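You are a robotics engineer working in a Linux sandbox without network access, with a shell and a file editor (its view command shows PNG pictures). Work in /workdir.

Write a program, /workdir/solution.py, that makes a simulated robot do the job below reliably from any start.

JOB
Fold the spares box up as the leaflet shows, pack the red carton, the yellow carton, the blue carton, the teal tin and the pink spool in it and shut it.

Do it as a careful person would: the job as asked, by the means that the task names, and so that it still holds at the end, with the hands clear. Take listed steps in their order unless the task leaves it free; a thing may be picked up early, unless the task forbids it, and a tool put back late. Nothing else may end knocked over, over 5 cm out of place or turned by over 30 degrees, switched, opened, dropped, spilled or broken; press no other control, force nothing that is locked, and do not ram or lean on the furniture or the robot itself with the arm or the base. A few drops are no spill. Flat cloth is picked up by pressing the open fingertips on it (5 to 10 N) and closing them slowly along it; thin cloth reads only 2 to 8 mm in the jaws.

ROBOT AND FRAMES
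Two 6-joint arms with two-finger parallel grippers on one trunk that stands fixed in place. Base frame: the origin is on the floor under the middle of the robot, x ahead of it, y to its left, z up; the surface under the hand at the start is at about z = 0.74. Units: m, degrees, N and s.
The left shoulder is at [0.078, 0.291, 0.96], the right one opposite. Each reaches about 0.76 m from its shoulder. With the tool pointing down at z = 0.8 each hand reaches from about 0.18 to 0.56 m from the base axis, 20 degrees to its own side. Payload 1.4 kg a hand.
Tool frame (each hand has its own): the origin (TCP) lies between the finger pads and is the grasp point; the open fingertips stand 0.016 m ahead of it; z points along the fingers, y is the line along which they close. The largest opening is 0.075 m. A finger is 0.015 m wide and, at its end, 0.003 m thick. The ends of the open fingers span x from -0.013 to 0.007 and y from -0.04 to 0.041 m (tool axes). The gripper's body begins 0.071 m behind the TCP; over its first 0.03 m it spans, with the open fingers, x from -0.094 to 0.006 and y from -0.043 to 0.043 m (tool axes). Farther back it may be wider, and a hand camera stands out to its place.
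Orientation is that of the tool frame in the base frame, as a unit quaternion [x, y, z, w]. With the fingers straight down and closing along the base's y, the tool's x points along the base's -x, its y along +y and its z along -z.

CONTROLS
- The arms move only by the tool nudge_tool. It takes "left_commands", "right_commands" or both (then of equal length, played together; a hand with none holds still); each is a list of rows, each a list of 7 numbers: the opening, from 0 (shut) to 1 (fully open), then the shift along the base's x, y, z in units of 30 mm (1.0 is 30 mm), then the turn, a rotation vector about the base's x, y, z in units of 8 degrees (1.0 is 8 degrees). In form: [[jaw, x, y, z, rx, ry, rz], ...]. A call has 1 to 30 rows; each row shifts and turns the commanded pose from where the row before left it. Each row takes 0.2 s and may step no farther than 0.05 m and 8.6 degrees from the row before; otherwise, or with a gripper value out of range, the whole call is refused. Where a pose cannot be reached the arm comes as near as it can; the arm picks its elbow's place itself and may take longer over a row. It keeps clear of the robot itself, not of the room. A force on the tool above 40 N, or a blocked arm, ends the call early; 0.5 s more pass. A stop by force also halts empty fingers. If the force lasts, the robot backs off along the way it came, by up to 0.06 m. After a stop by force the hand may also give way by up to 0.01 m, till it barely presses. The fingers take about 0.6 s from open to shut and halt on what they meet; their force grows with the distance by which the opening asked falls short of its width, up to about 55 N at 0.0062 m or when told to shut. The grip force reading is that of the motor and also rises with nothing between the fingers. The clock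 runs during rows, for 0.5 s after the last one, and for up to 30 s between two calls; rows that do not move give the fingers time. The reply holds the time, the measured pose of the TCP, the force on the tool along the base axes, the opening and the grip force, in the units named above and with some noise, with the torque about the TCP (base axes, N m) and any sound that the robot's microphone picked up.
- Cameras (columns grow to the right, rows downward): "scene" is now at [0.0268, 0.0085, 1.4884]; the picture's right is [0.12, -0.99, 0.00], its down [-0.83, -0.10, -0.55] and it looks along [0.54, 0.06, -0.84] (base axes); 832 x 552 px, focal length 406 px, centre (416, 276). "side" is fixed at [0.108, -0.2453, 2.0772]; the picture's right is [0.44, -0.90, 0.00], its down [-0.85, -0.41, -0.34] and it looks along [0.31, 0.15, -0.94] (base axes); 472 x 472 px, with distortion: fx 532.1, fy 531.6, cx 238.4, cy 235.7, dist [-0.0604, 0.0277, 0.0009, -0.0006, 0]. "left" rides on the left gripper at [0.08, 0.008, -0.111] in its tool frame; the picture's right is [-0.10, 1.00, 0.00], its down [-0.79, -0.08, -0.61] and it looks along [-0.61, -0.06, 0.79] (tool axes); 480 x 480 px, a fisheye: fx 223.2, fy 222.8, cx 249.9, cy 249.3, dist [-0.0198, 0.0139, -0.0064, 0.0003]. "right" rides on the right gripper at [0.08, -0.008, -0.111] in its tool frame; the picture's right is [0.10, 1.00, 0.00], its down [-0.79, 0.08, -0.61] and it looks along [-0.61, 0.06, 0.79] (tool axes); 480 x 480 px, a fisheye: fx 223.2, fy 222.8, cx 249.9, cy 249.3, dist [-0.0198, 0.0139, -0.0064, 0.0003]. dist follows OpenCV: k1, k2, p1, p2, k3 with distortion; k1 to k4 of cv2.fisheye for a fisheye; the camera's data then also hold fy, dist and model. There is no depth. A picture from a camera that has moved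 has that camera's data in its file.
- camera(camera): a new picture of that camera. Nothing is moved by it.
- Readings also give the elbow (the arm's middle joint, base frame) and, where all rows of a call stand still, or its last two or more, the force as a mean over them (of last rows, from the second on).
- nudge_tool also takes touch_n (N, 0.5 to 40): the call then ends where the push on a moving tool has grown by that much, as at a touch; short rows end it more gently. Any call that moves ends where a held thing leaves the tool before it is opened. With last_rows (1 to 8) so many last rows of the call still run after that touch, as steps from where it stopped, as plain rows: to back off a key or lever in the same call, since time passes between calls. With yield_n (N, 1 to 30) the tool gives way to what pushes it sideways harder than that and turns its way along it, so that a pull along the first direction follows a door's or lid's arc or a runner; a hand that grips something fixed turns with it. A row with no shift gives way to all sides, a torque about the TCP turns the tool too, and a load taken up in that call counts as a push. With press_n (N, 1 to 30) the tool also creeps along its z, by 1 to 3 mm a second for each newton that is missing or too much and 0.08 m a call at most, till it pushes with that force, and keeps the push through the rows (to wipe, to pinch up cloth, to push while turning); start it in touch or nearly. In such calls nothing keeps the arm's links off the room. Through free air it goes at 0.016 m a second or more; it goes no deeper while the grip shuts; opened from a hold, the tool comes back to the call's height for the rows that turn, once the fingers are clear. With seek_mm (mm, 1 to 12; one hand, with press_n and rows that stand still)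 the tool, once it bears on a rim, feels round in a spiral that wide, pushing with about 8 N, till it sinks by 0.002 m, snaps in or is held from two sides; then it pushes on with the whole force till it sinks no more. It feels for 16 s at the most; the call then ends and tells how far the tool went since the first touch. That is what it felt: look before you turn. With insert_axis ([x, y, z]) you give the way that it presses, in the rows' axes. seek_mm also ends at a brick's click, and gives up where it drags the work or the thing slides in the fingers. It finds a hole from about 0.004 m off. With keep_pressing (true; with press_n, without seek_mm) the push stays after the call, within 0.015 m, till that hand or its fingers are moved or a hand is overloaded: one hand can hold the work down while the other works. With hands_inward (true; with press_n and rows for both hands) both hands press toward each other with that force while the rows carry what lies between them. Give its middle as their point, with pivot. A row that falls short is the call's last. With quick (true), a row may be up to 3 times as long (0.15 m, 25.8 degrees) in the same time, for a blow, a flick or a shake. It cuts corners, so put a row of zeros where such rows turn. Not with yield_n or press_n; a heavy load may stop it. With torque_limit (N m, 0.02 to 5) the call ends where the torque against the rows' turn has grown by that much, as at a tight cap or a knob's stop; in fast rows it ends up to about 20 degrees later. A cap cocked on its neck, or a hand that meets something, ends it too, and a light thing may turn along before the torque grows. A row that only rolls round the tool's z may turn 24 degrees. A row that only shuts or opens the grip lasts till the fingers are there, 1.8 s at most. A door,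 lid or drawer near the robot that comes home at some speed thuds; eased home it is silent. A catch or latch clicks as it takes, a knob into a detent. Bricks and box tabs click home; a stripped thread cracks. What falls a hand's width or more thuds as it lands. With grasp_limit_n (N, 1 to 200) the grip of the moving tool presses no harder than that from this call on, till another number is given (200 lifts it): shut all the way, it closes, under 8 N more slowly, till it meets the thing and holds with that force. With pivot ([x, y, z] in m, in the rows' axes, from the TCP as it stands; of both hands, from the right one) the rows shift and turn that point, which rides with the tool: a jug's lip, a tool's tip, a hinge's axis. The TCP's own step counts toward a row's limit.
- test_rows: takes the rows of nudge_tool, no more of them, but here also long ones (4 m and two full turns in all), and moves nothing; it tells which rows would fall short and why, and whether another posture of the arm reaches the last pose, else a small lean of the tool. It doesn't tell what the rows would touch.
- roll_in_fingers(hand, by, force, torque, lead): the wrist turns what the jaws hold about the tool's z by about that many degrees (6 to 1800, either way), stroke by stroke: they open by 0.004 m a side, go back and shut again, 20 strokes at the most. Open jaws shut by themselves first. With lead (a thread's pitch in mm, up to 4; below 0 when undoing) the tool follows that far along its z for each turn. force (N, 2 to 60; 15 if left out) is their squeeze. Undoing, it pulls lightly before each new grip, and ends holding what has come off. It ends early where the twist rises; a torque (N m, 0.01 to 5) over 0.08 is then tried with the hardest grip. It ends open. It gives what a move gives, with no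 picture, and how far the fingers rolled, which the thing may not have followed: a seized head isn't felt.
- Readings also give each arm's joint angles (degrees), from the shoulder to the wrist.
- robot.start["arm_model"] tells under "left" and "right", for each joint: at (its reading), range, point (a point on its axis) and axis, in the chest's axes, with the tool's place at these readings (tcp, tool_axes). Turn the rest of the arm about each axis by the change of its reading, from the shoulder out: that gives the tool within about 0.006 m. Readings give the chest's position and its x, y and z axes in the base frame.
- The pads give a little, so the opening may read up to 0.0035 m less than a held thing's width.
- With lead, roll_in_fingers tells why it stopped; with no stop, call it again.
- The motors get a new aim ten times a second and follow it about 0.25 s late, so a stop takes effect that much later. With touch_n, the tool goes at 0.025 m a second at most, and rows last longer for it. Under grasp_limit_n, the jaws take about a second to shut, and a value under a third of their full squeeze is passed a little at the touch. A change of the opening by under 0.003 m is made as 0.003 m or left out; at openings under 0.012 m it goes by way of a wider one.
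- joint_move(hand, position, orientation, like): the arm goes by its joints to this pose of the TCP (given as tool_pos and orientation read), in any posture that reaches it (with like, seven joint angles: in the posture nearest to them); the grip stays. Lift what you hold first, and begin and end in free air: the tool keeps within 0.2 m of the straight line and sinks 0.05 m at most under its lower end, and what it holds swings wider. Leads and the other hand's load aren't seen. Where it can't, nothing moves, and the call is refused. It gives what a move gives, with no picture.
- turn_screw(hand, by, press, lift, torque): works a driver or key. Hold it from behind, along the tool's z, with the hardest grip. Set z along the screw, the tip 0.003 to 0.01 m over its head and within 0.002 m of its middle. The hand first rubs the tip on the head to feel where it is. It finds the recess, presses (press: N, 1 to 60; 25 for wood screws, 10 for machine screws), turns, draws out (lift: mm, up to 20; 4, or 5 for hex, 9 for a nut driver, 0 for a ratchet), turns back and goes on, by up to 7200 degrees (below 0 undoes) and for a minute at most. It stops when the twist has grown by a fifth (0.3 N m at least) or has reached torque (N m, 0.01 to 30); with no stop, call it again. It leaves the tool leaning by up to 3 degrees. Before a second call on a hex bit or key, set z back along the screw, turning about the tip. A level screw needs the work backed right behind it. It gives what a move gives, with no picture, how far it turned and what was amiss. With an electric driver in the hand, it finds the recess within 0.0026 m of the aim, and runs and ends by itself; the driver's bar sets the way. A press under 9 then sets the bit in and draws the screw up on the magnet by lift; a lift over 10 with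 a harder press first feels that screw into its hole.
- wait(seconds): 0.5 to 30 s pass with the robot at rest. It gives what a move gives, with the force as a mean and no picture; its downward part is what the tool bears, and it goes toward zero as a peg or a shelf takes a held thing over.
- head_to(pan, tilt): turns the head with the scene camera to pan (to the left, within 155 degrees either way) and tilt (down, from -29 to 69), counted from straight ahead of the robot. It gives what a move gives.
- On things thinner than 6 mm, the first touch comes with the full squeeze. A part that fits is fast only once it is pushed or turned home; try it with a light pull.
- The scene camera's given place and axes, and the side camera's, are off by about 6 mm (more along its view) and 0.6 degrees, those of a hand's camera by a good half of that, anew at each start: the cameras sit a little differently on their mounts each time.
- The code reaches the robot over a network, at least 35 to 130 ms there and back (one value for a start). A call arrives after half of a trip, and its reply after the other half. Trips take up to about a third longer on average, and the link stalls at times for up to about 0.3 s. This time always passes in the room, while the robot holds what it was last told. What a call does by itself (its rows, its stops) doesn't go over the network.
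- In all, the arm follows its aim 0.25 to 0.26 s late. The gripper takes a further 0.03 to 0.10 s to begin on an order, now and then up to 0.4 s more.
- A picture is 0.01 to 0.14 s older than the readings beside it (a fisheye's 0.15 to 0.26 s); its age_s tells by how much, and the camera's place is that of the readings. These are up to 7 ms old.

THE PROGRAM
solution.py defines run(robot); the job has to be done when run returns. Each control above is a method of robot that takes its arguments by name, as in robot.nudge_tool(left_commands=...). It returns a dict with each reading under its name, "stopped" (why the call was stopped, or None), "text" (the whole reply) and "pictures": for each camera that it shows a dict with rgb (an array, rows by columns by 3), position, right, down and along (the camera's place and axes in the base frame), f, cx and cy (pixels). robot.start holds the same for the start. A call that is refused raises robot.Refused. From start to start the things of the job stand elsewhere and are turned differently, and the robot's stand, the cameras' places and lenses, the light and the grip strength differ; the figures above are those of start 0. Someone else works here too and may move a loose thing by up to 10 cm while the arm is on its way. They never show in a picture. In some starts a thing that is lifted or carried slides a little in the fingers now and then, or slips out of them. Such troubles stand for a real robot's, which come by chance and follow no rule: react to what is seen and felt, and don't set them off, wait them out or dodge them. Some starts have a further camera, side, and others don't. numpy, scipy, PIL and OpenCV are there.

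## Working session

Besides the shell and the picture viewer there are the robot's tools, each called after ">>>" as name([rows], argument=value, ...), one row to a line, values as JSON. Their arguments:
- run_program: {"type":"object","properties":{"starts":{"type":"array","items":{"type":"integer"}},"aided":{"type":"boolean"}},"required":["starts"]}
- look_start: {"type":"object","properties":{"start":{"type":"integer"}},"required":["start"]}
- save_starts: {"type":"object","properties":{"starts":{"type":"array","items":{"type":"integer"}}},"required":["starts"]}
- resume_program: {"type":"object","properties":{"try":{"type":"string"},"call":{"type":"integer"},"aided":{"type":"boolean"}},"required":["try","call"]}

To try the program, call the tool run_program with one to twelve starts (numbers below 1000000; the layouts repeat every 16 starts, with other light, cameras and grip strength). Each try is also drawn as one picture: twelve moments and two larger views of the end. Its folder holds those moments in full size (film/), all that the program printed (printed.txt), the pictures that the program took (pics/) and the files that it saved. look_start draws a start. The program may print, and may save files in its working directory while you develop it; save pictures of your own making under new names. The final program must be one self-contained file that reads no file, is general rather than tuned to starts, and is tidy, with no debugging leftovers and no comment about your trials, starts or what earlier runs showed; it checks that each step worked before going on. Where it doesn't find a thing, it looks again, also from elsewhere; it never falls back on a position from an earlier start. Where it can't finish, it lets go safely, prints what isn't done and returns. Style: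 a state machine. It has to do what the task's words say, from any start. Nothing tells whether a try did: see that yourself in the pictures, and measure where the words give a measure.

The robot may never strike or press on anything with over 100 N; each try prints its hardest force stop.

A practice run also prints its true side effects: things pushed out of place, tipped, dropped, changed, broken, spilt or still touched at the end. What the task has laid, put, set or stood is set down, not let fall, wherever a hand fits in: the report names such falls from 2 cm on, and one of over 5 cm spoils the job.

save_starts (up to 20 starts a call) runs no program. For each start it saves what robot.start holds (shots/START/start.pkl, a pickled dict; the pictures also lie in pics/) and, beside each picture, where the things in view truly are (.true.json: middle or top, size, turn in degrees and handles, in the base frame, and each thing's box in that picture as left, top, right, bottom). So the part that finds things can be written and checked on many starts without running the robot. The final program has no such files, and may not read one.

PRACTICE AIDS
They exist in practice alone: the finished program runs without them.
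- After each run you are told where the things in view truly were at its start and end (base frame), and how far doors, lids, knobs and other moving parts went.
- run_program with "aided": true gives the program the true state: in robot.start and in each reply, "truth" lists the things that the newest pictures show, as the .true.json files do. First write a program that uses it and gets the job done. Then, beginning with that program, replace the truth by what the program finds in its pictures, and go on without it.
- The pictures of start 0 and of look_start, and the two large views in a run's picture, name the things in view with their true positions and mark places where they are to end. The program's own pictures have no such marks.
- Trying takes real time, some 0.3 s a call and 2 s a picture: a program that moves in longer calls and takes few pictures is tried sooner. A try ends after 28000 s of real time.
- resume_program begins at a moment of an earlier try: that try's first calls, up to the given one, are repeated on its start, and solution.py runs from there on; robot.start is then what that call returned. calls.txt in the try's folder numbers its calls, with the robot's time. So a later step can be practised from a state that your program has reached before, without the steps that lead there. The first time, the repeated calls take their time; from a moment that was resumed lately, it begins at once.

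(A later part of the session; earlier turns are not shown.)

>>> run_program(starts=[17,19,47,33,18,23,28,37,40,41,42,52], aided=true)

```text
start 17: the program ran to its end; ended at 1754 s after 735 calls; force stops 0; side effects: none; picture: runs/099_start17/film.png
truly, at the start (base frame, m): spares box middle [0.468, -0.151, 0.741], turned -179.0 degrees; red carton middle [0.32, 0.16, 0.751], turned -66.0 degrees; spares box inside top [0.468, -0.153, 0.743], turned -179.0 degrees; yellow carton middle [0.444, 0.179, 0.751], turned -77.0 degrees; blue carton middle [0.558, 0.137, 0.751], turned -65.0 degrees; teal tin middle [0.356, 0.261, 0.751], turned -65.0 degrees; pink spool middle [0.491, 0.278, 0.748], turned -62.0 degrees; spares box right front ear middle [0.339, -0.036, 0.741], turned to -0.0 degrees (shut 90.0, open 0.0); spares box right side middle [0.341, -0.154, 0.741], turned to 0.0 degrees (shut 90.0, open 0.0); spares box front wall middle [0.465, -0.035, 0.741], turned to -0.0 degrees (shut 90.0, open 0.0); spares box wall top middle [0.465, -0.007, 0.741], turned to -0.0 degrees (shut 90.0, open 0.0); spares box inner wall middle [0.464, 0.021, 0.741], turned to 0.0 degrees (shut 90.0, open 0.0); spares box right back ear middle [0.344, -0.269, 0.741], turned to 0.0 degrees (shut 90.0, open 0.0); spares box back wall middle [0.47, -0.267, 0.741], turned to -0.0 degrees (shut 90.0, open 0.0); spares box left front ear middle [0.591, -0.031, 0.741], turned to -0.0 degrees (shut 90.0, open 0.0); spares box left side middle [0.594, -0.148, 0.741], turned to 0.0 degrees (shut 90.0, open 0.0)
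truly, at the end (base frame, m): spares box middle [0.369, -0.102, 0.741], turned -175.0 degrees; red carton middle [0.372, -0.073, 0.754], turned -88.0 degrees; yellow carton middle [0.309, -0.073, 0.754], turned -84.0 degrees; blue carton middle [0.425, -0.064, 0.754], turned -85.0 degrees; teal tin middle [0.331, -0.147, 0.754], turned -121.0 degrees; pink spool middle [0.409, -0.138, 0.751], turned -119.0 degrees; spares box right back ear middle [0.304, -0.197, 0.766], turned to 89.5 degrees (shut 90.0, open 0.0); spares box back wall middle [0.378, -0.193, 0.766], turned to 89.1 degrees (shut 90.0, open 0.0)
truly, parts that move: spares box right front ear turns from 90 (shut) to 0 (open) degrees: -0 at the start, -78.9 to 157.1 on the way, 89.6 at the end; spares box right side turns from 90 (shut) to 0 (open) degrees: 0 at the start, 0 to 161.8 on the way, 89.5 at the end; spares box front wall turns from 90 (shut) to 0 (open) degrees: -0 at the start, -2 to 90.8 on the way, 89.4 at the end; spares box wall top turns from 90 (shut) to 0 (open) degrees: -0 at the start, -0.1 to 97.9 on the way, 88 at the end; spares box inner wall turns from 90 (shut) to 0 (open) degrees: 0 at the start, 0 to 109.6 on the way, 91.2 at the end; spares box right back ear turns from 90 (shut) to 0 (open) degrees: 0 at the start, -78.9 to 159.7 on the way, 89.5 at the end; spares box back wall turns from 90 (shut) to 0 (open) degrees: -0 at the start, -0.8 to 90.5 on the way, 89.1 at the end; spares box left front ear turns from 90 (shut) to 0 (open) degrees: -0 at the start, -47.3 to 158.3 on the way, 89.6 at the end
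Trouble while packing the spares: the left hand can't reach its place
Trouble while packing the spares: the red carton isn't where it was seen
The box is folded, packed and shut.

start 19: the program ran to its end; ended at 1696 s after 729 calls; force stops 0; side effects: none; picture: runs/099_start19/film.png
truly, at the start (base frame, m): spares box middle [0.398, -0.148, 0.741], turned 167.0 degrees; red carton middle [0.271, 0.108, 0.751], turned -90.0 degrees; spares box inside top [0.398, -0.149, 0.743], turned 167.0 degrees; yellow carton middle [0.364, 0.141, 0.751], turned -80.0 degrees; blue carton middle [0.513, 0.09, 0.751], turned -108.0 degrees; teal tin middle [0.359, 0.225, 0.751], turned -117.0 degrees; pink spool middle [0.44, 0.189, 0.748], turned -122.0 degrees; spares box right side middle [0.275, -0.118, 0.741], turned to 0.0 degrees (shut 90.0, open 0.0); spares box right front ear middle [0.303, -0.004, 0.741], turned to -0.0 degrees (shut 90.0, open 0.0); spares box right back ear middle [0.249, -0.231, 0.741], turned to 0.0 degrees (shut 90.0, open 0.0); spares box inner wall middle [0.438, 0.019, 0.741], turned to 0.0 degrees (shut 90.0, open 0.0); spares box front wall middle [0.425, -0.034, 0.741], turned to -0.0 degrees (shut 90.0, open 0.0); spares box wall top middle [0.432, -0.007, 0.741], turned to -0.0 degrees (shut 90.0, open 0.0); spares box back wall middle [0.371, -0.261, 0.741], turned to -0.0 degrees (shut 90.0, open 0.0); spares box right lid wing middle [0.231, -0.345, 0.741], turned to 0.0 degrees (shut 90.0, open 0.0); spares box left side middle [0.521, -0.177, 0.741], turned to 0.0 degrees (shut 90.0, open 0.0)
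truly, at the end (base frame, m): spares box middle [0.361, -0.112, 0.741], turned -169.0 degrees; red carton middle [0.358, -0.077, 0.754], turned -80.0 degrees; spares box inside top [0.361, -0.113, 0.743], turned -169.0 degrees; yellow carton middle [0.299, -0.089, 0.754], turned -78.0 degrees; blue carton middle [0.414, -0.068, 0.754], turned -79.0 degrees; teal tin middle [0.327, -0.159, 0.754], turned -170.0 degrees; pink spool middle [0.405, -0.144, 0.751], turned -155.0 degrees; spares box right back ear middle [0.305, -0.213, 0.766], turned to 89.5 degrees (shut 90.0, open 0.0); spares box back wall middle [0.379, -0.202, 0.766], turned to 88.7 degrees (shut 90.0, open 0.0)
truly, parts that move: spares box right side turns from 90 (shut) to 0 (open) degrees: 0 at the start, 0 to 161.2 on the way, 89.5 at the end; spares box right front ear turns from 90 (shut) to 0 (open) degrees: -0 at the start, -78.9 to 154.5 on the way, 89.6 at the end; spares box right back ear turns from 90 (shut) to 0 (open) degrees: 0 at the start, -78.9 to 160.4 on the way, 89.5 at the end; spares box inner wall turns from 90 (shut) to 0 (open) degrees: 0 at the start, -0.3 to 110.5 on the way, 91 at the end; spares box front wall turns from 90 (shut) to 0 (open) degrees: -0 at the start, -1.4 to 90.5 on the way, 89.4 at the end; spares box wall top turns from 90 (shut) to 0 (open) degrees: -0 at the start, -0.3 to 98 on the way, 88.2 at the end; spares box back wall turns from 90 (shut) to 0 (open) degrees: -0 at the start, -0.8 to 90.5 on the way, 88.7 at the end; spares box right lid wing turns from 90 (shut) to 0 (open) degrees: 0 at the start, -0.5 to 158.7 on the way, 90.2 at the end
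Trouble while packing the spares: the red carton isn't where it was seen
The box is folded, packed and shut.

start 47: the program ran to its end; ended at 1950 s after 816 calls; force stops 0; side effects: none; picture: runs/099_start47/film.png
truly, at the start (base frame, m): spares box middle [0.413, -0.247, 0.741], turned 170.0 degrees; red carton middle [0.326, 0.074, 0.751], turned -84.0 degrees; spares box inside top [0.413, -0.249, 0.743], turned 170.0 degrees; yellow carton middle [0.417, 0.09, 0.751], turned -68.0 degrees; blue carton middle [0.488, 0.055, 0.751], turned -92.0 degrees; teal tin middle [0.322, 0.175, 0.751], turned -80.0 degrees; pink spool middle [0.418, 0.175, 0.748], turned -83.0 degrees; spares box right side middle [0.289, -0.224, 0.741], turned to 0.0 degrees (shut 90.0, open 0.0); spares box right front ear middle [0.31, -0.109, 0.741], turned to -0.0 degrees (shut 90.0, open 0.0); spares box front wall middle [0.434, -0.133, 0.741], turned to -0.0 degrees (shut 90.0, open 0.0); spares box wall top middle [0.439, -0.105, 0.741], turned to -0.0 degrees (shut 90.0, open 0.0); spares box inner wall middle [0.444, -0.078, 0.741], turned to 0.0 degrees (shut 90.0, open 0.0); spares box right back ear middle [0.268, -0.338, 0.741], turned to 0.0 degrees (shut 90.0, open 0.0); spares box back wall middle [0.392, -0.361, 0.741], turned to -0.0 degrees (shut 90.0, open 0.0); spares box left side middle [0.537, -0.27, 0.741], turned to 0.0 degrees (shut 90.0, open 0.0); spares box left front ear middle [0.558, -0.154, 0.741], turned to -0.0 degrees (shut 90.0, open 0.0)
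truly, at the end (base frame, m): spares box middle [0.374, -0.112, 0.741], turned -169.0 degrees; red carton middle [0.372, -0.086, 0.754], turned -82.0 degrees; yellow carton middle [0.312, -0.091, 0.754], turned -79.0 degrees; blue carton middle [0.423, -0.069, 0.754], turned -80.0 degrees; teal tin middle [0.338, -0.162, 0.754], turned -105.0 degrees; pink spool middle [0.414, -0.146, 0.751], turned -116.0 degrees; spares box right back ear middle [0.318, -0.213, 0.766], turned to 89.5 degrees (shut 90.0, open 0.0); spares box back wall middle [0.392, -0.202, 0.766], turned to 89.3 degrees (shut 90.0, open 0.0)
truly, parts that move: spares box right side turns from 90 (shut) to 0 (open) degrees: 0 at the start, 0 to 161.1 on the way, 89.5 at the end; spares box right front ear turns from 90 (shut) to 0 (open) degrees: -0 at the start, -78.6 to 156.9 on the way, 89.6 at the end; spares box front wall turns from 90 (shut) to 0 (open) degrees: -0 at the start, -1.5 to 90.5 on the way, 89.4 at the end; spares box wall top turns from 90 (shut) to 0 (open) degrees: -0 at the start, -0.2 to 96.9 on the way, 86.9 at the end; spares box inner wall turns from 90 (shut) to 0 (open) degrees: 0 at the start, 0 to 110.2 on the way, 92.3 at the end; spares box right back ear turns from 90 (shut) to 0 (open) degrees: 0 at the start, -78.6 to 161.7 on the way, 89.5 at the end; spares box back wall turns from 90 (shut) to 0 (open) degrees: -0 at the start, -0.6 to 90.5 on the way, 89.3 at the end; spares box left side turns from 90 (shut) to 0 (open) degrees: 0 at the start, 0 to 159.4 on the way, 89.8 at the end
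Trouble while rolling the inner wall over: stopped in row 15 (left hand): the held thing left the tool; the commanded pose is now the measured one
Trouble while packing the spares: the red carton isn't where it was seen
The box is folded, packed and shut.

start 33: the program ran to its end; ended at 1740 s after 720 calls; force stops 0; side effects: none; picture: runs/099_start33/film.png
truly, at the start (base frame, m): spares box middle [0.468, -0.151, 0.741], turned -179.0 degrees; red carton middle [0.32, 0.16, 0.751], turned -66.0 degrees; spares box inside top [0.468, -0.152, 0.743], turned -179.0 degrees; yellow carton middle [0.444, 0.179, 0.751], turned -77.0 degrees; blue carton middle [0.558, 0.137, 0.751], turned -65.0 degrees; teal tin middle [0.356, 0.261, 0.751], turned -65.0 degrees; pink spool middle [0.491, 0.278, 0.748], turned -62.0 degrees; spares box right front ear middle [0.339, -0.036, 0.741], turned to -0.0 degrees (shut 90.0, open 0.0); spares box right side middle [0.342, -0.153, 0.741], turned to 0.0 degrees (shut 90.0, open 0.0); spares box front wall middle [0.465, -0.035, 0.741], turned to -0.0 degrees (shut 90.0, open 0.0); spares box wall top middle [0.465, -0.007, 0.741], turned to -0.0 degrees (shut 90.0, open 0.0); spares box inner wall middle [0.464, 0.021, 0.741], turned to 0.0 degrees (shut 90.0, open 0.0); spares box right back ear middle [0.344, -0.269, 0.741], turned to 0.0 degrees (shut 90.0, open 0.0); spares box back wall middle [0.47, -0.267, 0.741], turned to -0.0 degrees (shut 90.0, open 0.0); spares box left front ear middle [0.591, -0.031, 0.741], turned to -0.0 degrees (shut 90.0, open 0.0); spares box left side middle [0.594, -0.148, 0.741], turned to 0.0 degrees (shut 90.0, open 0.0)
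truly, at the end (base frame, m): spares box middle [0.373, -0.096, 0.741], turned -174.0 degrees; red carton middle [0.376, -0.062, 0.754], turned -85.0 degrees; spares box inside top [0.373, -0.097, 0.743], turned -174.0 degrees; yellow carton middle [0.315, -0.068, 0.754], turned -83.0 degrees; blue carton middle [0.431, -0.057, 0.754], turned -84.0 degrees; teal tin middle [0.337, -0.139, 0.754], turned -121.0 degrees; pink spool middle [0.414, -0.131, 0.751], turned -121.0 degrees; spares box right back ear middle [0.309, -0.192, 0.766], turned to 89.5 degrees (shut 90.0, open 0.0)
truly, parts that move: spares box right front ear turns from 90 (shut) to 0 (open) degrees: -0 at the start, -78.9 to 154.8 on the way, 89.6 at the end; spares box right side turns from 90 (shut) to 0 (open) degrees: 0 at the start, 0 to 161.7 on the way, 89.5 at the end; spares box front wall turns from 90 (shut) to 0 (open) degrees: -0 at the start, -2.5 to 90.6 on the way, 89.4 at the end; spares box wall top turns from 90 (shut) to 0 (open) degrees: -0 at the start, -0.1 to 97.2 on the way, 88.4 at the end; spares box inner wall turns from 90 (shut) to 0 (open) degrees: 0 at the start, 0 to 109.2 on the way, 90.7 at the end; spares box right back ear turns from 90 (shut) to 0 (open) degrees: 0 at the start, -78.9 to 159.3 on the way, 89.5 at the end; spares box back wall turns from 90 (shut) to 0 (open) degrees: -0 at the start, -0.8 to 90.5 on the way, 89.2 at the end; spares box left front ear turns from 90 (shut) to 0 (open) degrees: -0 at the start, -77.5 to 156.3 on the way, 89.6 at the end
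Trouble while packing the spares: the red carton isn't where it was seen
The box is folded, packed and shut.

start 18: the program ran to its end; ended at 1655 s after 691 calls; force stops 0; side effects: none; picture: runs/099_start18/film.png
truly, at the start (base frame, m): spares box middle [0.495, -0.096, 0.741], turned -175.0 degrees; red carton middle [0.392, 0.191, 0.751], turned -72.0 degrees; spares box inside top [0.495, -0.098, 0.743], turned -175.0 degrees; yellow carton middle [0.468, 0.182, 0.751], turned -104.0 degrees; blue carton middle [0.556, 0.165, 0.751], turned -125.0 degrees; teal tin middle [0.44, 0.273, 0.751], turned -89.0 degrees; pink spool middle [0.574, 0.274, 0.748], turned -110.0 degrees; spares box right side middle [0.369, -0.107, 0.741], turned to 0.0 degrees (shut 90.0, open 0.0); spares box right front ear middle [0.359, 0.01, 0.741], turned to -0.0 degrees (shut 90.0, open 0.0); spares box right back ear middle [0.379, -0.222, 0.741], turned to 0.0 degrees (shut 90.0, open 0.0); spares box front wall middle [0.485, 0.02, 0.741], turned to -0.0 degrees (shut 90.0, open 0.0); spares box back wall middle [0.505, -0.212, 0.741], turned to -0.0 degrees (shut 90.0, open 0.0); spares box wall top middle [0.482, 0.048, 0.741], turned to -0.0 degrees (shut 90.0, open 0.0); spares box inner wall middle [0.48, 0.075, 0.741], turned to 0.0 degrees (shut 90.0, open 0.0); spares box right lid wing middle [0.399, -0.335, 0.741], turned to 0.0 degrees (shut 90.0, open 0.0); spares box lid middle [0.514, -0.322, 0.741], turned to 0.0 degrees (shut 90.0, open 0.0)
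truly, at the end (base frame, m): spares box middle [0.398, -0.129, 0.741], turned 171.0 degrees; red carton middle [0.404, -0.094, 0.754], turned -98.0 degrees; yellow carton middle [0.345, -0.089, 0.754], turned 82.0 degrees; blue carton middle [0.462, -0.107, 0.754], turned -98.0 degrees; teal tin middle [0.348, -0.164, 0.754], turned -155.0 degrees; pink spool middle [0.426, -0.173, 0.751], turned -161.0 degrees; spares box right back ear middle [0.311, -0.206, 0.766], turned to 89.6 degrees (shut 90.0, open 0.0); spares box back wall middle [0.384, -0.22, 0.766], turned to 89.9 degrees (shut 90.0, open 0.0)
truly, parts that move: spares box right side turns from 90 (shut) to 0 (open) degrees: 0 at the start, 0 to 161.4 on the way, 89.9 at the end; spares box right front ear turns from 90 (shut) to 0 (open) degrees: -0 at the start, -78.9 to 157.2 on the way, 89.6 at the end; spares box right back ear turns from 90 (shut) to 0 (open) degrees: 0 at the start, -77.1 to 160.1 on the way, 89.6 at the end; spares box front wall turns from 90 (shut) to 0 (open) degrees: -0 at the start, -1.5 to 90.6 on the way, 89.4 at the end; spares box back wall turns from 90 (shut) to 0 (open) degrees: -0 at the start, -0.8 to 90.5 on the way, 89.9 at the end; spares box wall top turns from 90 (shut) to 0 (open) degrees: -0 at the start, -0.2 to 98.1 on the way, 87.7 at the end; spares box inner wall turns from 90 (shut) to 0 (open) degrees: 0 at the start, 0 to 109.9 on the way, 91.4 at the end; spares box right lid wing turns from 90 (shut) to 0 (open) degrees: 0 at the start, -0.7 to 157.8 on the way, 90.7 at the end
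The box is folded, packed and shut.

start 23: the program ran to its end; ended at 1737 s after 729 calls; force stops 0; side effects: none; picture: runs/099_start23/film.png
truly, at the start (base frame, m): spares box middle [0.334, -0.203, 0.741], turned 167.0 degrees; red carton middle [0.244, 0.022, 0.751], turned -124.0 degrees; spares box inside top [0.333, -0.204, 0.743], turned 167.0 degrees; yellow carton middle [0.354, 0.028, 0.751], turned -74.0 degrees; blue carton middle [0.465, 0.059, 0.751], turned -90.0 degrees; teal tin middle [0.328, 0.123, 0.751], turned -79.0 degrees; pink spool middle [0.402, 0.114, 0.748], turned -91.0 degrees; spares box front wall middle [0.359, -0.089, 0.741], turned to -0.0 degrees (shut 90.0, open 0.0); spares box left side middle [0.457, -0.23, 0.741], turned to 0.0 degrees (shut 90.0, open 0.0); spares box wall top middle [0.366, -0.062, 0.741], turned to -0.0 degrees (shut 90.0, open 0.0); spares box back wall middle [0.308, -0.316, 0.741], turned to -0.0 degrees (shut 90.0, open 0.0); spares box right side middle [0.211, -0.175, 0.741], turned to 0.0 degrees (shut 90.0, open 0.0); spares box left front ear middle [0.483, -0.116, 0.741], turned to -0.0 degrees (shut 90.0, open 0.0); spares box inner wall middle [0.372, -0.035, 0.741], turned to -0.0 degrees (shut 90.0, open 0.0); spares box right front ear middle [0.237, -0.06, 0.741], turned to -0.0 degrees (shut 90.0, open 0.0); spares box left back ear middle [0.431, -0.343, 0.741], turned to 0.0 degrees (shut 90.0, open 0.0)
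truly, at the end (base frame, m): spares box middle [0.392, -0.085, 0.741], turned 171.0 degrees; red carton middle [0.396, -0.052, 0.754], turned -98.0 degrees; spares box inside top [0.392, -0.087, 0.743], turned 171.0 degrees; yellow carton middle [0.34, -0.042, 0.754], turned -98.0 degrees; blue carton middle [0.459, -0.065, 0.754], turned -97.0 degrees; teal tin middle [0.343, -0.119, 0.754], turned -122.0 degrees; pink spool middle [0.425, -0.131, 0.751], turned -128.0 degrees
truly, parts that move: spares box front wall turns from 90 (shut) to 0 (open) degrees: -0 at the start, -1.7 to 90.6 on the way, 89.4 at the end; spares box left side turns from 90 (shut) to 0 (open) degrees: 0 at the start, 0 to 160.9 on the way, 89.2 at the end; spares box wall top turns from 90 (shut) to 0 (open) degrees: -0 at the start, -0.3 to 97.8 on the way, 85.4 at the end; spares box back wall turns from 90 (shut) to 0 (open) degrees: -0 at the start, -0.8 to 90.5 on the way, 89.8 at the end; spares box right side turns from 90 (shut) to 0 (open) degrees: 0 at the start, 0 to 161 on the way, 90 at the end; spares box left front ear turns from 90 (shut) to 0 (open) degrees: -0 at the start, -77.3 to 161.1 on the way, 89.6 at the end; spares box inner wall turns from 90 (shut) to 0 (open) degrees: -0 at the start, -0 to 110.3 on the way, 93.7 at the end; spares box right front ear turns from 90 (shut) to 0 (open) degrees: -0 at the start, -78.3 to 155.4 on the way, 89.6 at the end
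The box is folded, packed and shut.

start 28: the program ran to its end; ended at 1776 s after 739 calls; force stops 0; side effects: none; picture: runs/099_start28/film.png
truly, at the start (base frame, m): spares box middle [0.499, -0.279, 0.741], turned 164.0 degrees; red carton middle [0.364, -0.008, 0.751], turned -109.0 degrees; spares box inside top [0.499, -0.28, 0.743], turned 164.0 degrees; yellow carton middle [0.509, 0.046, 0.751], turned -110.0 degrees; blue carton middle [0.609, -0.011, 0.751], turned -81.0 degrees; teal tin middle [0.421, 0.096, 0.751], turned -119.0 degrees; pink spool middle [0.546, 0.124, 0.748], turned -99.0 degrees; spares box right side middle [0.378, -0.245, 0.741], turned to 0.0 degrees (shut 90.0, open 0.0); spares box right back ear middle [0.347, -0.356, 0.741], turned to 0.0 degrees (shut 90.0, open 0.0); spares box right front ear middle [0.409, -0.131, 0.741], turned to -0.0 degrees (shut 90.0, open 0.0); spares box front wall middle [0.53, -0.167, 0.741], turned to -0.0 degrees (shut 90.0, open 0.0); spares box back wall middle [0.468, -0.391, 0.741], turned to -0.0 degrees (shut 90.0, open 0.0); spares box wall top middle [0.538, -0.14, 0.741], turned to -0.0 degrees (shut 90.0, open 0.0); spares box right lid wing middle [0.325, -0.469, 0.741], turned to 0.0 degrees (shut 90.0, open 0.0); spares box inner wall middle [0.545, -0.113, 0.741], turned to 0.0 degrees (shut 90.0, open 0.0); spares box lid middle [0.438, -0.497, 0.741], turned to 0.0 degrees (shut 90.0, open 0.0)
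truly, at the end (base frame, m): spares box middle [0.403, -0.152, 0.741], turned 171.0 degrees; red carton middle [0.409, -0.119, 0.754], turned -99.0 degrees; yellow carton middle [0.347, -0.111, 0.754], turned 83.0 degrees; blue carton middle [0.466, -0.13, 0.754], turned -101.0 degrees; teal tin middle [0.356, -0.185, 0.754], turned -155.0 degrees; pink spool middle [0.434, -0.197, 0.751], turned -121.0 degrees; spares box right back ear middle [0.317, -0.228, 0.766], turned to 89.6 degrees (shut 90.0, open 0.0); spares box back wall middle [0.389, -0.243, 0.766], turned to 89.3 degrees (shut 90.0, open 0.0); spares box left back ear middle [0.463, -0.25, 0.766], turned to 89.5 degrees (shut 90.0, open 0.0)
truly, parts that move: spares box right side turns from 90 (shut) to 0 (open) degrees: 0 at the start, 0 to 161.5 on the way, 90 at the end; spares box right back ear turns from 90 (shut) to 0 (open) degrees: 0 at the start, -78.9 to 161.7 on the way, 89.6 at the end; spares box right front ear turns from 90 (shut) to 0 (open) degrees: -0 at the start, -78.9 to 156.1 on the way, 89.6 at the end; spares box front wall turns from 90 (shut) to 0 (open) degrees: -0 at the start, -1.4 to 90.6 on the way, 89.4 at the end; spares box back wall turns from 90 (shut) to 0 (open) degrees: -0 at the start, -0.5 to 90.5 on the way, 89.3 at the end; spares box wall top turns from 90 (shut) to 0 (open) degrees: -0 at the start, -0.4 to 97.2 on the way, 88.3 at the end; spares box right lid wing turns from 90 (shut) to 0 (open) degrees: 0 at the start, 0 to 158.1 on the way, 90.7 at the end; spares box inner wall turns from 90 (shut) to 0 (open) degrees: 0 at the start, 0 to 110.7 on the way, 90.8 at the end
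Trouble while packing the spares: the red carton isn't where it was seen
The box is folded, packed and shut.

start 37: the program ran to its end; ended at 2459 s after 1012 calls; force stops 0; side effects: none; picture: runs/099_start37/film.png
truly, at the start (base frame, m): spares box middle [0.452, -0.274, 0.741], turned 175.0 degrees; red carton middle [0.325, 0.064, 0.751], turned -63.0 degrees; spares box inside top [0.452, -0.276, 0.743], turned 175.0 degrees; yellow carton middle [0.418, 0.035, 0.751], turned -88.0 degrees; blue carton middle [0.536, 0.047, 0.751], turned -92.0 degrees; teal tin middle [0.414, 0.126, 0.751], turned -110.0 degrees; pink spool middle [0.499, 0.175, 0.748], turned -85.0 degrees; spares box right front ear middle [0.337, -0.146, 0.741], turned to -0.0 degrees (shut 90.0, open 0.0); spares box front wall middle [0.462, -0.158, 0.741], turned to -0.0 degrees (shut 90.0, open 0.0); spares box right side middle [0.326, -0.263, 0.741], turned to 0.0 degrees (shut 90.0, open 0.0); spares box wall top middle [0.465, -0.131, 0.741], turned to -0.0 degrees (shut 90.0, open 0.0); spares box inner wall middle [0.467, -0.103, 0.741], turned to -0.0 degrees (shut 90.0, open 0.0); spares box right back ear middle [0.316, -0.379, 0.741], turned to 0.0 degrees (shut 90.0, open 0.0); spares box left front ear middle [0.588, -0.168, 0.741], turned to -0.0 degrees (shut 90.0, open 0.0); spares box back wall middle [0.442, -0.39, 0.741], turned to -0.0 degrees (shut 90.0, open 0.0); spares box left side middle [0.578, -0.285, 0.741], turned to 0.0 degrees (shut 90.0, open 0.0)
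truly, at the end (base frame, m): spares box middle [0.378, -0.064, 0.741], turned 177.0 degrees; red carton middle [0.386, -0.036, 0.754], turned -93.0 degrees; spares box inside top [0.378, -0.066, 0.743], turned 177.0 degrees; yellow carton middle [0.322, -0.028, 0.754], turned -92.0 degrees; blue carton middle [0.438, -0.034, 0.754], turned -92.0 degrees; teal tin middle [0.335, -0.106, 0.754], turned -157.0 degrees; pink spool middle [0.414, -0.111, 0.751], turned -133.0 degrees
truly, parts that move: spares box right front ear turns from 90 (shut) to 0 (open) degrees: -0 at the start, -78.9 to 155 on the way, 89.6 at the end; spares box front wall turns from 90 (shut) to 0 (open) degrees: -0 at the start, -2.9 to 90.5 on the way, 89.4 at the end; spares box right side turns from 90 (shut) to 0 (open) degrees: 0 at the start, 0 to 161.4 on the way, 89.4 at the end; spares box wall top turns from 90 (shut) to 0 (open) degrees: -0 at the start, -0.3 to 98.2 on the way, 87 at the end; spares box inner wall turns from 90 (shut) to 0 (open) degrees: -0 at the start, -0 to 110 on the way, 92.1 at the end; spares box right back ear turns from 90 (shut) to 0 (open) degrees: 0 at the start, -78.9 to 160.7 on the way, 89.6 at the end; spares box left front ear turns from 90 (shut) to 0 (open) degrees: -0 at the start, -77.2 to 155.5 on the way, 89.6 at the end; spares box back wall turns from 90 (shut) to 0 (open) degrees: -0 at the start, -0.4 to 90.5 on the way, 89.5 at the end
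Trouble while raising the sides: the finger hasn't got under the card
Trouble while raising the sides: the finger hasn't got under the card
Trouble while raising the sides: the finger hasn't got under the card
Trouble while raising the sides: the finger hasn't got under the card
Trouble while raising the sides: the finger hasn't got under the card
Trouble while raising the sides: the finger hasn't got under the card
Trouble while packing the spares: the yellow carton isn't where it was seen
The box is folded, packed and shut.

start 40: the program ran to its end; ended at 1623 s after 667 calls; force stops 0; side effects: none; picture: runs/099_start40/film.png
truly, at the start (base frame, m): spares box middle [0.494, -0.167, 0.741], turned 166.0 degrees; red carton middle [0.358, 0.141, 0.751], turned -77.0 degrees; spares box inside top [0.494, -0.169, 0.743], turned 166.0 degrees; yellow carton middle [0.459, 0.153, 0.751], turned -86.0 degrees; blue carton middle [0.556, 0.129, 0.751], turned -61.0 degrees; teal tin middle [0.435, 0.221, 0.751], turned -83.0 degrees; pink spool middle [0.554, 0.216, 0.748], turned -97.0 degrees; spares box right side middle [0.372, -0.137, 0.741], turned to 0.0 degrees (shut 90.0, open 0.0); spares box right front ear middle [0.4, -0.023, 0.741], turned to -0.0 degrees (shut 90.0, open 0.0); spares box right back ear middle [0.345, -0.25, 0.741], turned to 0.0 degrees (shut 90.0, open 0.0); spares box front wall middle [0.522, -0.054, 0.741], turned to -0.0 degrees (shut 90.0, open 0.0); spares box wall top middle [0.529, -0.027, 0.741], turned to -0.0 degrees (shut 90.0, open 0.0); spares box inner wall middle [0.535, -0.001, 0.741], turned to 0.0 degrees (shut 90.0, open 0.0); spares box back wall middle [0.467, -0.28, 0.741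], turned to -0.0 degrees (shut 90.0, open 0.0); spares box right lid wing middle [0.327, -0.364, 0.741], turned to 0.0 degrees (shut 90.0, open 0.0); spares box lid middle [0.441, -0.388, 0.741], turned to 0.0 degrees (shut 90.0, open 0.0)
truly, at the end (base frame, m): spares box middle [0.422, -0.105, 0.741], turned 166.0 degrees; red carton middle [0.432, -0.073, 0.754], turned -104.0 degrees; spares box inside top [0.422, -0.107, 0.743], turned 166.0 degrees; yellow carton middle [0.376, -0.057, 0.754], turned -104.0 degrees; blue carton middle [0.491, -0.09, 0.754], turned -104.0 degrees; teal tin middle [0.372, -0.133, 0.754], turned -156.0 degrees; pink spool middle [0.447, -0.152, 0.751], turned -153.0 degrees
truly, parts that move: spares box right side turns from 90 (shut) to 0 (open) degrees: 0 at the start, 0 to 161.5 on the way, 89.5 at the end; spares box right front ear turns from 90 (shut) to 0 (open) degrees: -0 at the start, -78.9 to 156.3 on the way, 89.6 at the end; spares box right back ear turns from 90 (shut) to 0 (open) degrees: 0 at the start, -78.9 to 161.8 on the way, 89.5 at the end; spares box front wall turns from 90 (shut) to 0 (open) degrees: -0 at the start, -2.3 to 90.5 on the way, 89.4 at the end; spares box wall top turns from 90 (shut) to 0 (open) degrees: -0 at the start, -0.4 to 98.2 on the way, 87.7 at the end; spares box inner wall turns from 90 (shut) to 0 (open) degrees: 0 at the start, 0 to 109.1 on the way, 91.5 at the end; spares box back wall turns from 90 (shut) to 0 (open) degrees: -0 at the start, -0.3 to 90.5 on the way, 89.3 at the end; spares box right lid wing turns from 90 (shut) to 0 (open) degrees: 0 at the start, 0 to 158.1 on the way, 90.8 at the end
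The box is folded, packed and shut.

start 41: the program ran to its end; ended at 1601 s after 678 calls; force stops 0; side effects: none; picture: runs/099_start41/film.png
truly, at the start (base frame, m): spares box middle [0.452, -0.171, 0.741], turned 169.0 degrees; red carton middle [0.33, 0.105, 0.751], turned -77.0 degrees; spares box inside top [0.452, -0.173, 0.743], turned 169.0 degrees; yellow carton middle [0.48, 0.12, 0.751], turned -77.0 degrees; blue carton middle [0.57, 0.095, 0.751], turned -86.0 degrees; teal tin middle [0.419, 0.198, 0.751], turned -60.0 degrees; pink spool middle [0.508, 0.221, 0.748], turned -94.0 degrees; spares box right front ear middle [0.35, -0.032, 0.741], turned to -0.0 degrees (shut 90.0, open 0.0); spares box right side middle [0.328, -0.147, 0.741], turned to 0.0 degrees (shut 90.0, open 0.0); spares box right back ear middle [0.307, -0.261, 0.741], turned to 0.0 degrees (shut 90.0, open 0.0); spares box inner wall middle [0.484, -0.002, 0.741], turned to 0.0 degrees (shut 90.0, open 0.0); spares box front wall middle [0.474, -0.057, 0.741], turned to -0.0 degrees (shut 90.0, open 0.0); spares box wall top middle [0.479, -0.029, 0.741], turned to -0.0 degrees (shut 90.0, open 0.0); spares box back wall middle [0.43, -0.285, 0.741], turned to -0.0 degrees (shut 90.0, open 0.0); spares box right lid wing middle [0.295, -0.376, 0.741], turned to 0.0 degrees (shut 90.0, open 0.0); spares box left front ear middle [0.598, -0.079, 0.741], turned to -0.0 degrees (shut 90.0, open 0.0)
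truly, at the end (base frame, m): spares box middle [0.422, -0.093, 0.741], turned 167.0 degrees; red carton middle [0.431, -0.061, 0.754], turned -102.0 degrees; yellow carton middle [0.375, -0.048, 0.754], turned -101.0 degrees; blue carton middle [0.49, -0.077, 0.754], turned -100.0 degrees; teal tin middle [0.374, -0.124, 0.754], turned -127.0 degrees
truly, parts that move: spares box right front ear turns from 90 (shut) to 0 (open) degrees: -0 at the start, -78.9 to 157.4 on the way, 89.6 at the end; spares box right side turns from 90 (shut) to 0 (open) degrees: 0 at the start, 0 to 161.2 on the way, 89.9 at the end; spares box right back ear turns from 90 (shut) to 0 (open) degrees: 0 at the start, -78.9 to 161.5 on the way, 89.6 at the end; spares box inner wall turns from 90 (shut) to 0 (open) degrees: 0 at the start, 0 to 107.5 on the way, 91.2 at the end; spares box front wall turns from 90 (shut) to 0 (open) degrees: -0 at the start, -1.7 to 90.6 on the way, 89.4 at the end; spares box wall top turns from 90 (shut) to 0 (open) degrees: -0 at the start, -0.4 to 98.1 on the way, 87.9 at the end; spares box back wall turns from 90 (shut) to 0 (open) degrees: -0 at the start, -0.4 to 90.5 on the way, 89.9 at the end; spares box right lid wing turns from 90 (shut) to 0 (open) degrees: 0 at the start, -0.4 to 158 on the way, 91 at the end
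The box is folded, packed and shut.

start 42: the program ran to its end; ended at 1756 s after 744 calls; force stops 0; side effects: none; picture: runs/099_start42/film.png
truly, at the start (base frame, m): spares box middle [0.389, -0.111, 0.741], turned 166.0 degrees; red carton middle [0.27, 0.18, 0.751], turned -78.0 degrees; spares box inside top [0.389, -0.113, 0.743], turned 166.0 degrees; yellow carton middle [0.358, 0.161, 0.751], turned -92.0 degrees; blue carton middle [0.455, 0.184, 0.751], turned -76.0 degrees; teal tin middle [0.292, 0.279, 0.751], turned -118.0 degrees; pink spool middle [0.375, 0.255, 0.748], turned -81.0 degrees; spares box right side middle [0.267, -0.08, 0.741], turned to 0.0 degrees (shut 90.0, open 0.0); spares box right front ear middle [0.296, 0.034, 0.741], turned to -0.0 degrees (shut 90.0, open 0.0); spares box front wall middle [0.418, 0.001, 0.741], turned to -0.0 degrees (shut 90.0, open 0.0); spares box wall top middle [0.425, 0.028, 0.741], turned to -0.0 degrees (shut 90.0, open 0.0); spares box right back ear middle [0.239, -0.193, 0.741], turned to 0.0 degrees (shut 90.0, open 0.0); spares box back wall middle [0.361, -0.224, 0.741], turned to -0.0 degrees (shut 90.0, open 0.0); spares box inner wall middle [0.431, 0.055, 0.741], turned to 0.0 degrees (shut 90.0, open 0.0); spares box left side middle [0.511, -0.142, 0.741], turned to 0.0 degrees (shut 90.0, open 0.0); spares box left front ear middle [0.54, -0.028, 0.741], turned to -0.0 degrees (shut 90.0, open 0.0)
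truly, at the end (base frame, m): spares box middle [0.359, -0.119, 0.741], turned -168.0 degrees; red carton middle [0.363, -0.09, 0.754], turned -82.0 degrees; spares box inside top [0.36, -0.121, 0.743], turned -168.0 degrees; yellow carton middle [0.297, -0.097, 0.754], turned -79.0 degrees; blue carton middle [0.415, -0.078, 0.754], turned -77.0 degrees; teal tin middle [0.326, -0.169, 0.754], turned -139.0 degrees; pink spool middle [0.402, -0.151, 0.751], turned -119.0 degrees; spares box right back ear middle [0.305, -0.221, 0.766], turned to 89.5 degrees (shut 90.0, open 0.0); spares box back wall middle [0.378, -0.21, 0.766], turned to 88.3 degrees (shut 90.0, open 0.0)
truly, parts that move: spares box right side turns from 90 (shut) to 0 (open) degrees: 0 at the start, 0 to 160.8 on the way, 89.5 at the end; spares box right front ear turns from 90 (shut) to 0 (open) degrees: -0 at the start, -77.5 to 157.1 on the way, 89.6 at the end; spares box front wall turns from 90 (shut) to 0 (open) degrees: -0 at the start, -1.4 to 90.5 on the way, 89.4 at the end; spares box wall top turns from 90 (shut) to 0 (open) degrees: -0 at the start, -0.4 to 97.6 on the way, 88.7 at the end; spares box right back ear turns from 90 (shut) to 0 (open) degrees: 0 at the start, -77.4 to 159.7 on the way, 89.5 at the end; spares box back wall turns from 90 (shut) to 0 (open) degrees: -0 at the start, -0.8 to 90.5 on the way, 88.3 at the end; spares box inner wall turns from 90 (shut) to 0 (open) degrees: 0 at the start, 0 to 110 on the way, 90.4 at the end; spares box left side turns from 90 (shut) to 0 (open) degrees: 0 at the start, 0 to 160.9 on the way, 89.8 at the end
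Trouble while packing the spares: the left hand can't reach its place
Trouble while packing the spares: the yellow carton isn't where it was seen
The box is folded, packed and shut.

start 52: the program ran to its end; ended at 1647 s after 692 calls; force stops 0; side effects: none; picture: runs/099_start52/film.png
truly, at the start (base frame, m): spares box middle [0.488, -0.106, 0.741], turned -176.0 degrees; red carton middle [0.311, 0.168, 0.751], turned -63.0 degrees; spares box inside top [0.488, -0.107, 0.743], turned -176.0 degrees; yellow carton middle [0.435, 0.168, 0.751], turned -76.0 degrees; blue carton middle [0.579, 0.209, 0.751], turned -82.0 degrees; teal tin middle [0.385, 0.277, 0.751], turned -98.0 degrees; pink spool middle [0.478, 0.255, 0.748], turned -82.0 degrees; spares box right side middle [0.362, -0.113, 0.741], turned to 0.0 degrees (shut 90.0, open 0.0); spares box right front ear middle [0.355, 0.004, 0.741], turned to -0.0 degrees (shut 90.0, open 0.0); spares box right back ear middle [0.37, -0.229, 0.741], turned to 0.0 degrees (shut 90.0, open 0.0); spares box front wall middle [0.481, 0.01, 0.741], turned to -0.0 degrees (shut 90.0, open 0.0); spares box wall top middle [0.479, 0.038, 0.741], turned to -0.0 degrees (shut 90.0, open 0.0); spares box inner wall middle [0.478, 0.066, 0.741], turned to 0.0 degrees (shut 90.0, open 0.0); spares box back wall middle [0.495, -0.222, 0.741], turned to -0.0 degrees (shut 90.0, open 0.0); spares box right lid wing middle [0.387, -0.343, 0.741], turned to 0.0 degrees (shut 90.0, open 0.0); spares box left side middle [0.614, -0.098, 0.741], turned to 0.0 degrees (shut 90.0, open 0.0)
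truly, at the end (base frame, m): spares box middle [0.372, -0.094, 0.741], turned -175.0 degrees; red carton middle [0.376, -0.063, 0.754], turned -86.0 degrees; yellow carton middle [0.311, -0.065, 0.754], turned -85.0 degrees; blue carton middle [0.428, -0.056, 0.754], turned -86.0 degrees; teal tin middle [0.332, -0.136, 0.754], turned -160.0 degrees; pink spool middle [0.412, -0.132, 0.751], turned -134.0 degrees; spares box right back ear middle [0.305, -0.189, 0.766], turned to 89.6 degrees (shut 90.0, open 0.0)
truly, parts that move: spares box right side turns from 90 (shut) to 0 (open) degrees: 0 at the start, 0 to 161.4 on the way, 89.4 at the end; spares box right front ear turns from 90 (shut) to 0 (open) degrees: -0 at the start, -78.9 to 159.1 on the way, 89.6 at the end; spares box right back ear turns from 90 (shut) to 0 (open) degrees: 0 at the start, -75.1 to 160.1 on the way, 89.6 at the end; spares box front wall turns from 90 (shut) to 0 (open) degrees: -0 at the start, -1.7 to 90.7 on the way, 89.4 at the end; spares box wall top turns from 90 (shut) to 0 (open) degrees: -0 at the start, -0.4 to 98.2 on the way, 89 at the end; spares box inner wall turns from 90 (shut) to 0 (open) degrees: 0 at the start, 0 to 106.2 on the way, 90.2 at the end; spares box back wall turns from 90 (shut) to 0 (open) degrees: -0 at the start, -1.1 to 90.5 on the way, 89.8 at the end; spares box right lid wing turns from 90 (shut) to 0 (open) degrees: 0 at the start, -0.3 to 158.7 on the way, 90.9 at the end
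The box is folded, packed and shut.
```

```bash
cd /workdir && cp -r src src_099 && ./sm 99 | cut -c1-900 && grep -h END runs/099_*/log.txt | cut -c1-200
```

```text
17:  Sn11 Sn90 Sf-1 ~ Sf87 BEf87,Sf86 ~ BEn87,Sn87 ~ FEf85,Sf86 ~ FEn82,Sn89 IW15 FW35,IW15 ~ !364click FW90,WT80,IW103 FW89,WT91,IW92 ~ BW33,L7 ~ Wf86,BW39,L8 ~ Wn60,BW37,L8 ~ Wn92,BW38,L6 Fl74,BW25,L7 R <<the left hand can't reach its place move<go<go<pac.. its place move<go<go<pack_spare>> R <<the red carton isn't where it was seen close_look<..t was seen close_look<pack_spare>> R Y ~B T P BW90,L68,Fl79 BW87,L83,Fl95 BW90,L93,Fl88 END 735 t=1752 cpu 225 SHUT
18:  Sn11 Sn92 Sf0 ~ Sf87 BEf87,Sf86 ~ BEn90,Sn88 ~ FEf86,Sf86 ~ FEn84,Sn88 IW12 FW35,IW15 ~ FW90,WT77,IW102 !374click FW90,WT91,IW92 ~ BW31,L8 ~ Wf90,BW37,L8 ~ Wn55,BW37,L8 ~ Wn93,BW37,L7 Fl75,BW23,L9 ~R Y B T P BW90,L66,Fl74 BW89,L83,Fl92 BW90,L92,Fl88 END 691 t=1653 cpu 195 SHUT
19:  Sf7 Sf88 Sn8 Sn91 BEf82,Sf89 BEn18,Sn88 BEn98(86),Sn89 FEf17,Sf88 FEf97(86),Sf88 ~ FEn95(84),Sn89 IW9 FW36,IW17 ~ FW90,WT75,IW99 !389click FW90,WT84(89),IW96(90) ~ BW29,L10 ~ Wf88,BW37,L7 ~ Wn57,BW37,L8 ~ Wn89,BW38,L5 Fl75,BW24,L7 ~R <<the red carton isn't where it was seen close_look<..t was seen close_look<pack_spare>> R Y ~B T P BW90,L68,Fl85(74) BW88,L83,Fl91 BW89,L93,Fl88 END 729 t=1693 cpu 206 SHUT
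23:  Sf7 Sf89 Sn0 ~ Sn86 {fold_ear f4} BEf7,Sf89 BEf88,Sf87 BEn88,Sn86 ~ FEf27,Sf87 FEf85,Sf88 ~ FEn84,Sn89 IW9(14) FW35,IW17 ~ FW88,WT74,IW104 !404click FW89,WT93,IW92 BW34,L5 ~ Wf63,BW34,L7 {bend f19} R Y B T P ~ Wf91,BW35,L4 ~ Wn62,BW35,L5 ~ Wn92,BW38,L3 Fl74,BW26,L9 BW90,L70,Fl73 BW88,L83,Fl89 BW90,L93,Fl88 END 729 t=1736 cpu 254 SHUT
28:  Sn9 ~ Sn95 Sf0 ~ Sf90 BEf89,Sf88 ~ BEn88,Sn89 ~ FEf84,Sf87 ~ FEn82,Sn88 IW12 FW39,IW15 ~ FW88,WT75,IW102 !386click FW90,WT88,IW93 ~ BW32,L7 ~ Wf90,BW37,L8 ~ Wn58,BW38,L6 ~ Wn91,BW37,L6 Fl74,BW23,L9 ~R <<the red carton isn't where it was seen close_look<..t was seen close_look<pack_spare>> R Y ~B{pack_spare f4} ~T P BW90,L70,Fl73 BW87,L84,Fl90 BW90,L92,Fl88 END 739 t=1775 cpu 255 SHUT
33:  Sn10 ~ Sn88 Sf12 ~ Sf90 BEf87,Sf88 ~ BEn88,Sn86 ~ FEf85,Sf88 FEn13,Sn87 FEn85,Sn90 IW10 FW37,IW16 ~ !384click FW90,WT78,IW102 FW89,WT86(91),IW94(88) ~ BW32,L7 ~ Wf89,BW37,L7 ~ Wn54,BW36,L7 ~ Wn91,BW37,L6 Fl74,BW24,L8 R <<the red carton isn't where it was seen close_look<..t was seen close_look<pack_spare>> R Y ~B T P BW90,L68,Fl76 BW88,L82,Fl91 BW88,L92,Fl88 END 720 t=1739 cpu 221 SHUT
37:  Sn6 Sn92 Sf-0 ~ <<the finger hasn't got under the card heave<sweep_s.. under the card heave<sweep_side>> Sf4 Sf11 <<the finger hasn't got under the card heave<sweep_s.. under the card heave<sweep_side>> Sf7 Sf13 <<the finger hasn't got under the card heave<sweep_s.. under the card heave<sweep_side>> Sf8 Sf13 <<the finger hasn't got under the card heave<sweep_s.. under the card heave<sweep_side>> !283 Sf10 Sf13 <<the finger hasn't got under the card heave<sweep_s.. under the card heave<sweep_side>> Sf12 Sf7 <<the finger hasn't got under the card heave<sweep_s.. under the card heave<sweep_side>> Sf9 Sf9 Sf90 ~ BEf89,Sf89 ~ BEn87,Sn88 ~ FEf84,Sf87 FEn20,Sn89 FEn84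,Sn89 IW10 ~ FW37,IW15 ~ !669click FW88,WT76,IW103 FW90,WT88,IW92 ~ BW34,L4 ~ Wf89,BW36,L6 ~ Wn59,BW35,L7 ~ Wn92,BW38,L3 Fl73,BW21,L8 R Y <<the yellow carton isn't where it was seen close_lo..t was seen close_look<pack_spare>>
40:  Sn7 Sn96 Sf-1 ~ Sf86 BEf90,Sf87 ~ BEn92(86),Sn89 ~ FEf86,Sf86 ~ FEn84,Sn87 IW9 FW37,IW14 !349click FW88,WT74(81),IW103(98) FW90,WT88,IW93 ~ BW31,L9 ~ Wf90,BW38,L7 ~ Wn60,BW36,L8 ~ Wn91,BW37,L6 Fl74,BW24,L9 R Y B T P BW88,L67,Fl72 BW88,L82,Fl91 BW90,L92,Fl88 END 667 t=1621 cpu 198 SHUT
41:  Sn11 Sn94 Sf1 ~ Sf87 BEf87,Sf87 ~ BEn87,Sn89 ~ FEf85,Sf86 ~ FEn83,Sn89 IW12 FW35,IW19 ~ !364click FW89,WT74(80),IW103 FW90,WT75(89),IW100(90) ~ BW33,L6 ~ Wf89,BW36,L7 ~ Wn58,BW35,L8 ~ Wn92,BW37,L2 Fl75,BW24,L8 R Y B T P BW89,L69,Fl71 BW87,L84,Fl92 BW89,L93,Fl88 END 678 t=1600 cpu 214 SHUT
42:  Sf9 Sf90 Sn8 Sn90 BEf88,Sf89 BEn28,Sn89 BEn88,Sn87 FEf27,Sf90 FEf85,Sf89 ~ FEn88,Sn89 IW10 FW36,IW14 FW89,WT78,IW101 !372click FW90,WT83(89),IW95(90) ~ BW28,L10 ~ Wf90,BW37,L8 ~ Wn57,BW38,L7 ~ Wn92,BW38,L7 Fl74,BW25,L7 ~R <<the left hand can't reach its place move<go<go<set..ace move<go<go<settle<pack_spare>> R Y <<the yellow carton isn't where it was seen close_lo..t was seen close_look<pack_spare>> Y ~B T P BW90,L64,Fl86(75) BW90,L82,Fl92 BW89,L93,Fl88 END 744 t=1755 cpu 205 SHUT
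47:  Sn8 Sn96 Sf4 Sf4 Sf4 Sf5 Sf91 ~ BEf90,Sf90 ~ BEn89,Sn87 ~ FEf26,Sf91 FEf85,Sf89 ~ FEn84,Sn89 IW10 FW37,IW18 <<stopped in row 15 (left hand): the held thing left..ed one play<move<go<go<roll_over>> FW54,WT50(55),IW17 FW86,WT72(77),IW97(102) !464click FW90,WT88,IW93 ~ BW34,L5 Wf61,BW36,L7 ~ Wf91,BW37,L7 ~ Wn58,BW37,L8 ~ Wn91,BW38,L6 Fl74,BW24,L8 R <<the red carton isn't where it was seen close_look<..t was seen close_look<pack_spare>> R Y ~B T P BW90,L69,Fl83(74) BW86,L85,Fl95 BW89,L93,Fl88 END 816 t=1949 cpu 248 SHUT
52:  Sn9 Sn92 Sf1 ~ Sf88 ~ BEf90,Sf87 ~ BEn90,Sn87 ~ FEf85,Sf86 ~ FEn83,Sn88 IW11 FW38,IW14 ~ !366click FW88,WT75(80),IW105(99) FW89,WT89,IW92 ~ BW33,L6 ~ Wf90,BW36,L7 ~ Wn56,BW36,L7 ~ Wn92,BW36,L5 Fl76,BW24,L7 R Y ~B T P BW88,L68,Fl75 BW86,L85,Fl91 BW90,L92,Fl88 END 692 t=1645 cpu 213 SHUT
# END 735 t=1752 cpu 225 SHUT Wn=91 Fl=87 L=93 BEn=90 WT=88 IW=91 FW=89 FEf=90 Sf=89 FEn=90 Sn=90 BW=89 BEf=90 Wf=90 box=[369 -102 5]
# END 691 t=1653 cpu 195 SHUT Wn=91 Fl=88 BEn=90 L=92 WT=88 IW=91 FW=89 FEf=90 Sf=89 FEn=90 Sn=90 BW=90 BEf=90 Wf=90 box=[398 -129 -9]
# END 729 t=1693 cpu 206 SHUT Fl=86 Wn=90 L=94 Wf=89 BEn=90 BW=89 BEf=90 WT=88 FW=89 IW=91 FEf=90 Sf=90 FEn=90 Sn=90 box=[361 -112 11]
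# END 729 t=1736 cpu 254 SHUT Fl=88 L=92 Wn=91 Wf=91 BW=90 BEn=90 BEf=90 Sn=90 WT=85 IW=94 FW=89 FEf=90 Sf=89 FEn=90 box=[392 -85 -9]
# END 739 t=1775 cpu 255 SHUT Wn=91 Fl=87 L=93 BEn=90 BW=89 Wf=90 Sn=90 BEf=90 FEn=90 FW=89 WT=88 IW=91 FEf=90 Sf=89 box=[403 -152 -9]
# END 720 t=1739 cpu 221 SHUT Wn=90 Fl=87 L=93 BEn=90 FEf=90 WT=88 IW=91 FW=89 Sf=89 FEn=90 Sn=90 BEf=90 BW=89 Wf=90 box=[373 -96 6]
# END 1012 t=2458 cpu 328 SHUT Wn=90 BEn=90 Fl=87 L=93 BW=90 Sn=89 Wf=90 BEf=90 FEn=90 FW=89 WT=87 IW=92 FEf=90 Sf=90 box=[378 -64 -3]
# END 667 t=1621 cpu 198 SHUT Fl=87 Wn=91 L=93 BEn=90 Wf=90 BW=89 FEn=90 FW=89 WT=88 IW=92 Sn=90 FEf=90 Sf=89 BEf=90 box=[422 -105 -14]
# END 678 t=1600 cpu 214 SHUT Fl=88 Wn=91 L=92 BEn=90 Wf=90 BW=90 IW=91 WT=88 FW=89 FEf=90 Sf=89 FEn=90 Sn=90 BEf=90 box=[422 -93 -13]
# END 744 t=1755 cpu 205 SHUT Fl=86 L=94 Wn=91 Wf=90 BW=88 BEn=90 BEf=90 IW=90 WT=89 FW=89 FEf=90 FEn=90 Sf=90 Sn=90 box=[359 -119 12]
# END 816 t=1949 cpu 248 SHUT Wn=90 Fl=87 L=93 BEn=90 BW=89 Wf=91 BEf=90 Sn=90 FEn=90 FW=89 WT=87 IW=92 FEf=90 Sf=90 box=[374 -112 11]
# END 692 t=1645 cpu 213 SHUT Wn=91 Fl=88 L=92 BEn=90 IW=90 WT=89 FW=89 FEf=90 Sf=89 FEn=90 Sn=89 BW=90 BEf=90 Wf=90 box=[372 -94 5]
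```

```bash
cd /workdir && ls runs/099_start17 runs/099_start17/film | head -60 | tr '\n' ' '; python3 -c "
import cv2; print(cv2.imread('/workdir/runs/099_start17/film.png').shape)"
```

```text
runs/099_start17: calls.pkl calls.txt ck_0.pkl ck_103.pkl ck_161.pkl ck_181.pkl ck_213.pkl ck_244.pkl ck_277.pkl ck_30.pkl ck_323.pkl ck_369.pkl ck_380.pkl ck_4.pkl ck_414.pkl ck_449.pkl ck_482.pkl ck_517.pkl ck_540.pkl ck_56.pkl ck_566.pkl ck_580.pkl ck_601.pkl ck_621.pkl ck_653.pkl ck_672.pkl ck_692.pkl ck_693.pkl ck_734.pkl film film.png log.txt looks.pkl pics printed.txt solution.py  runs/099_start17/film: 00_0s.png 01_501s.png 02_796s.png 03_1145s.png 04_1265s.png 05_1424s.png 06_1497s.png 07_1570s.png 08_1604s.png 09_1674s.png 10_1714s.png 11_1754s.png (1000, 1280, 3)
```

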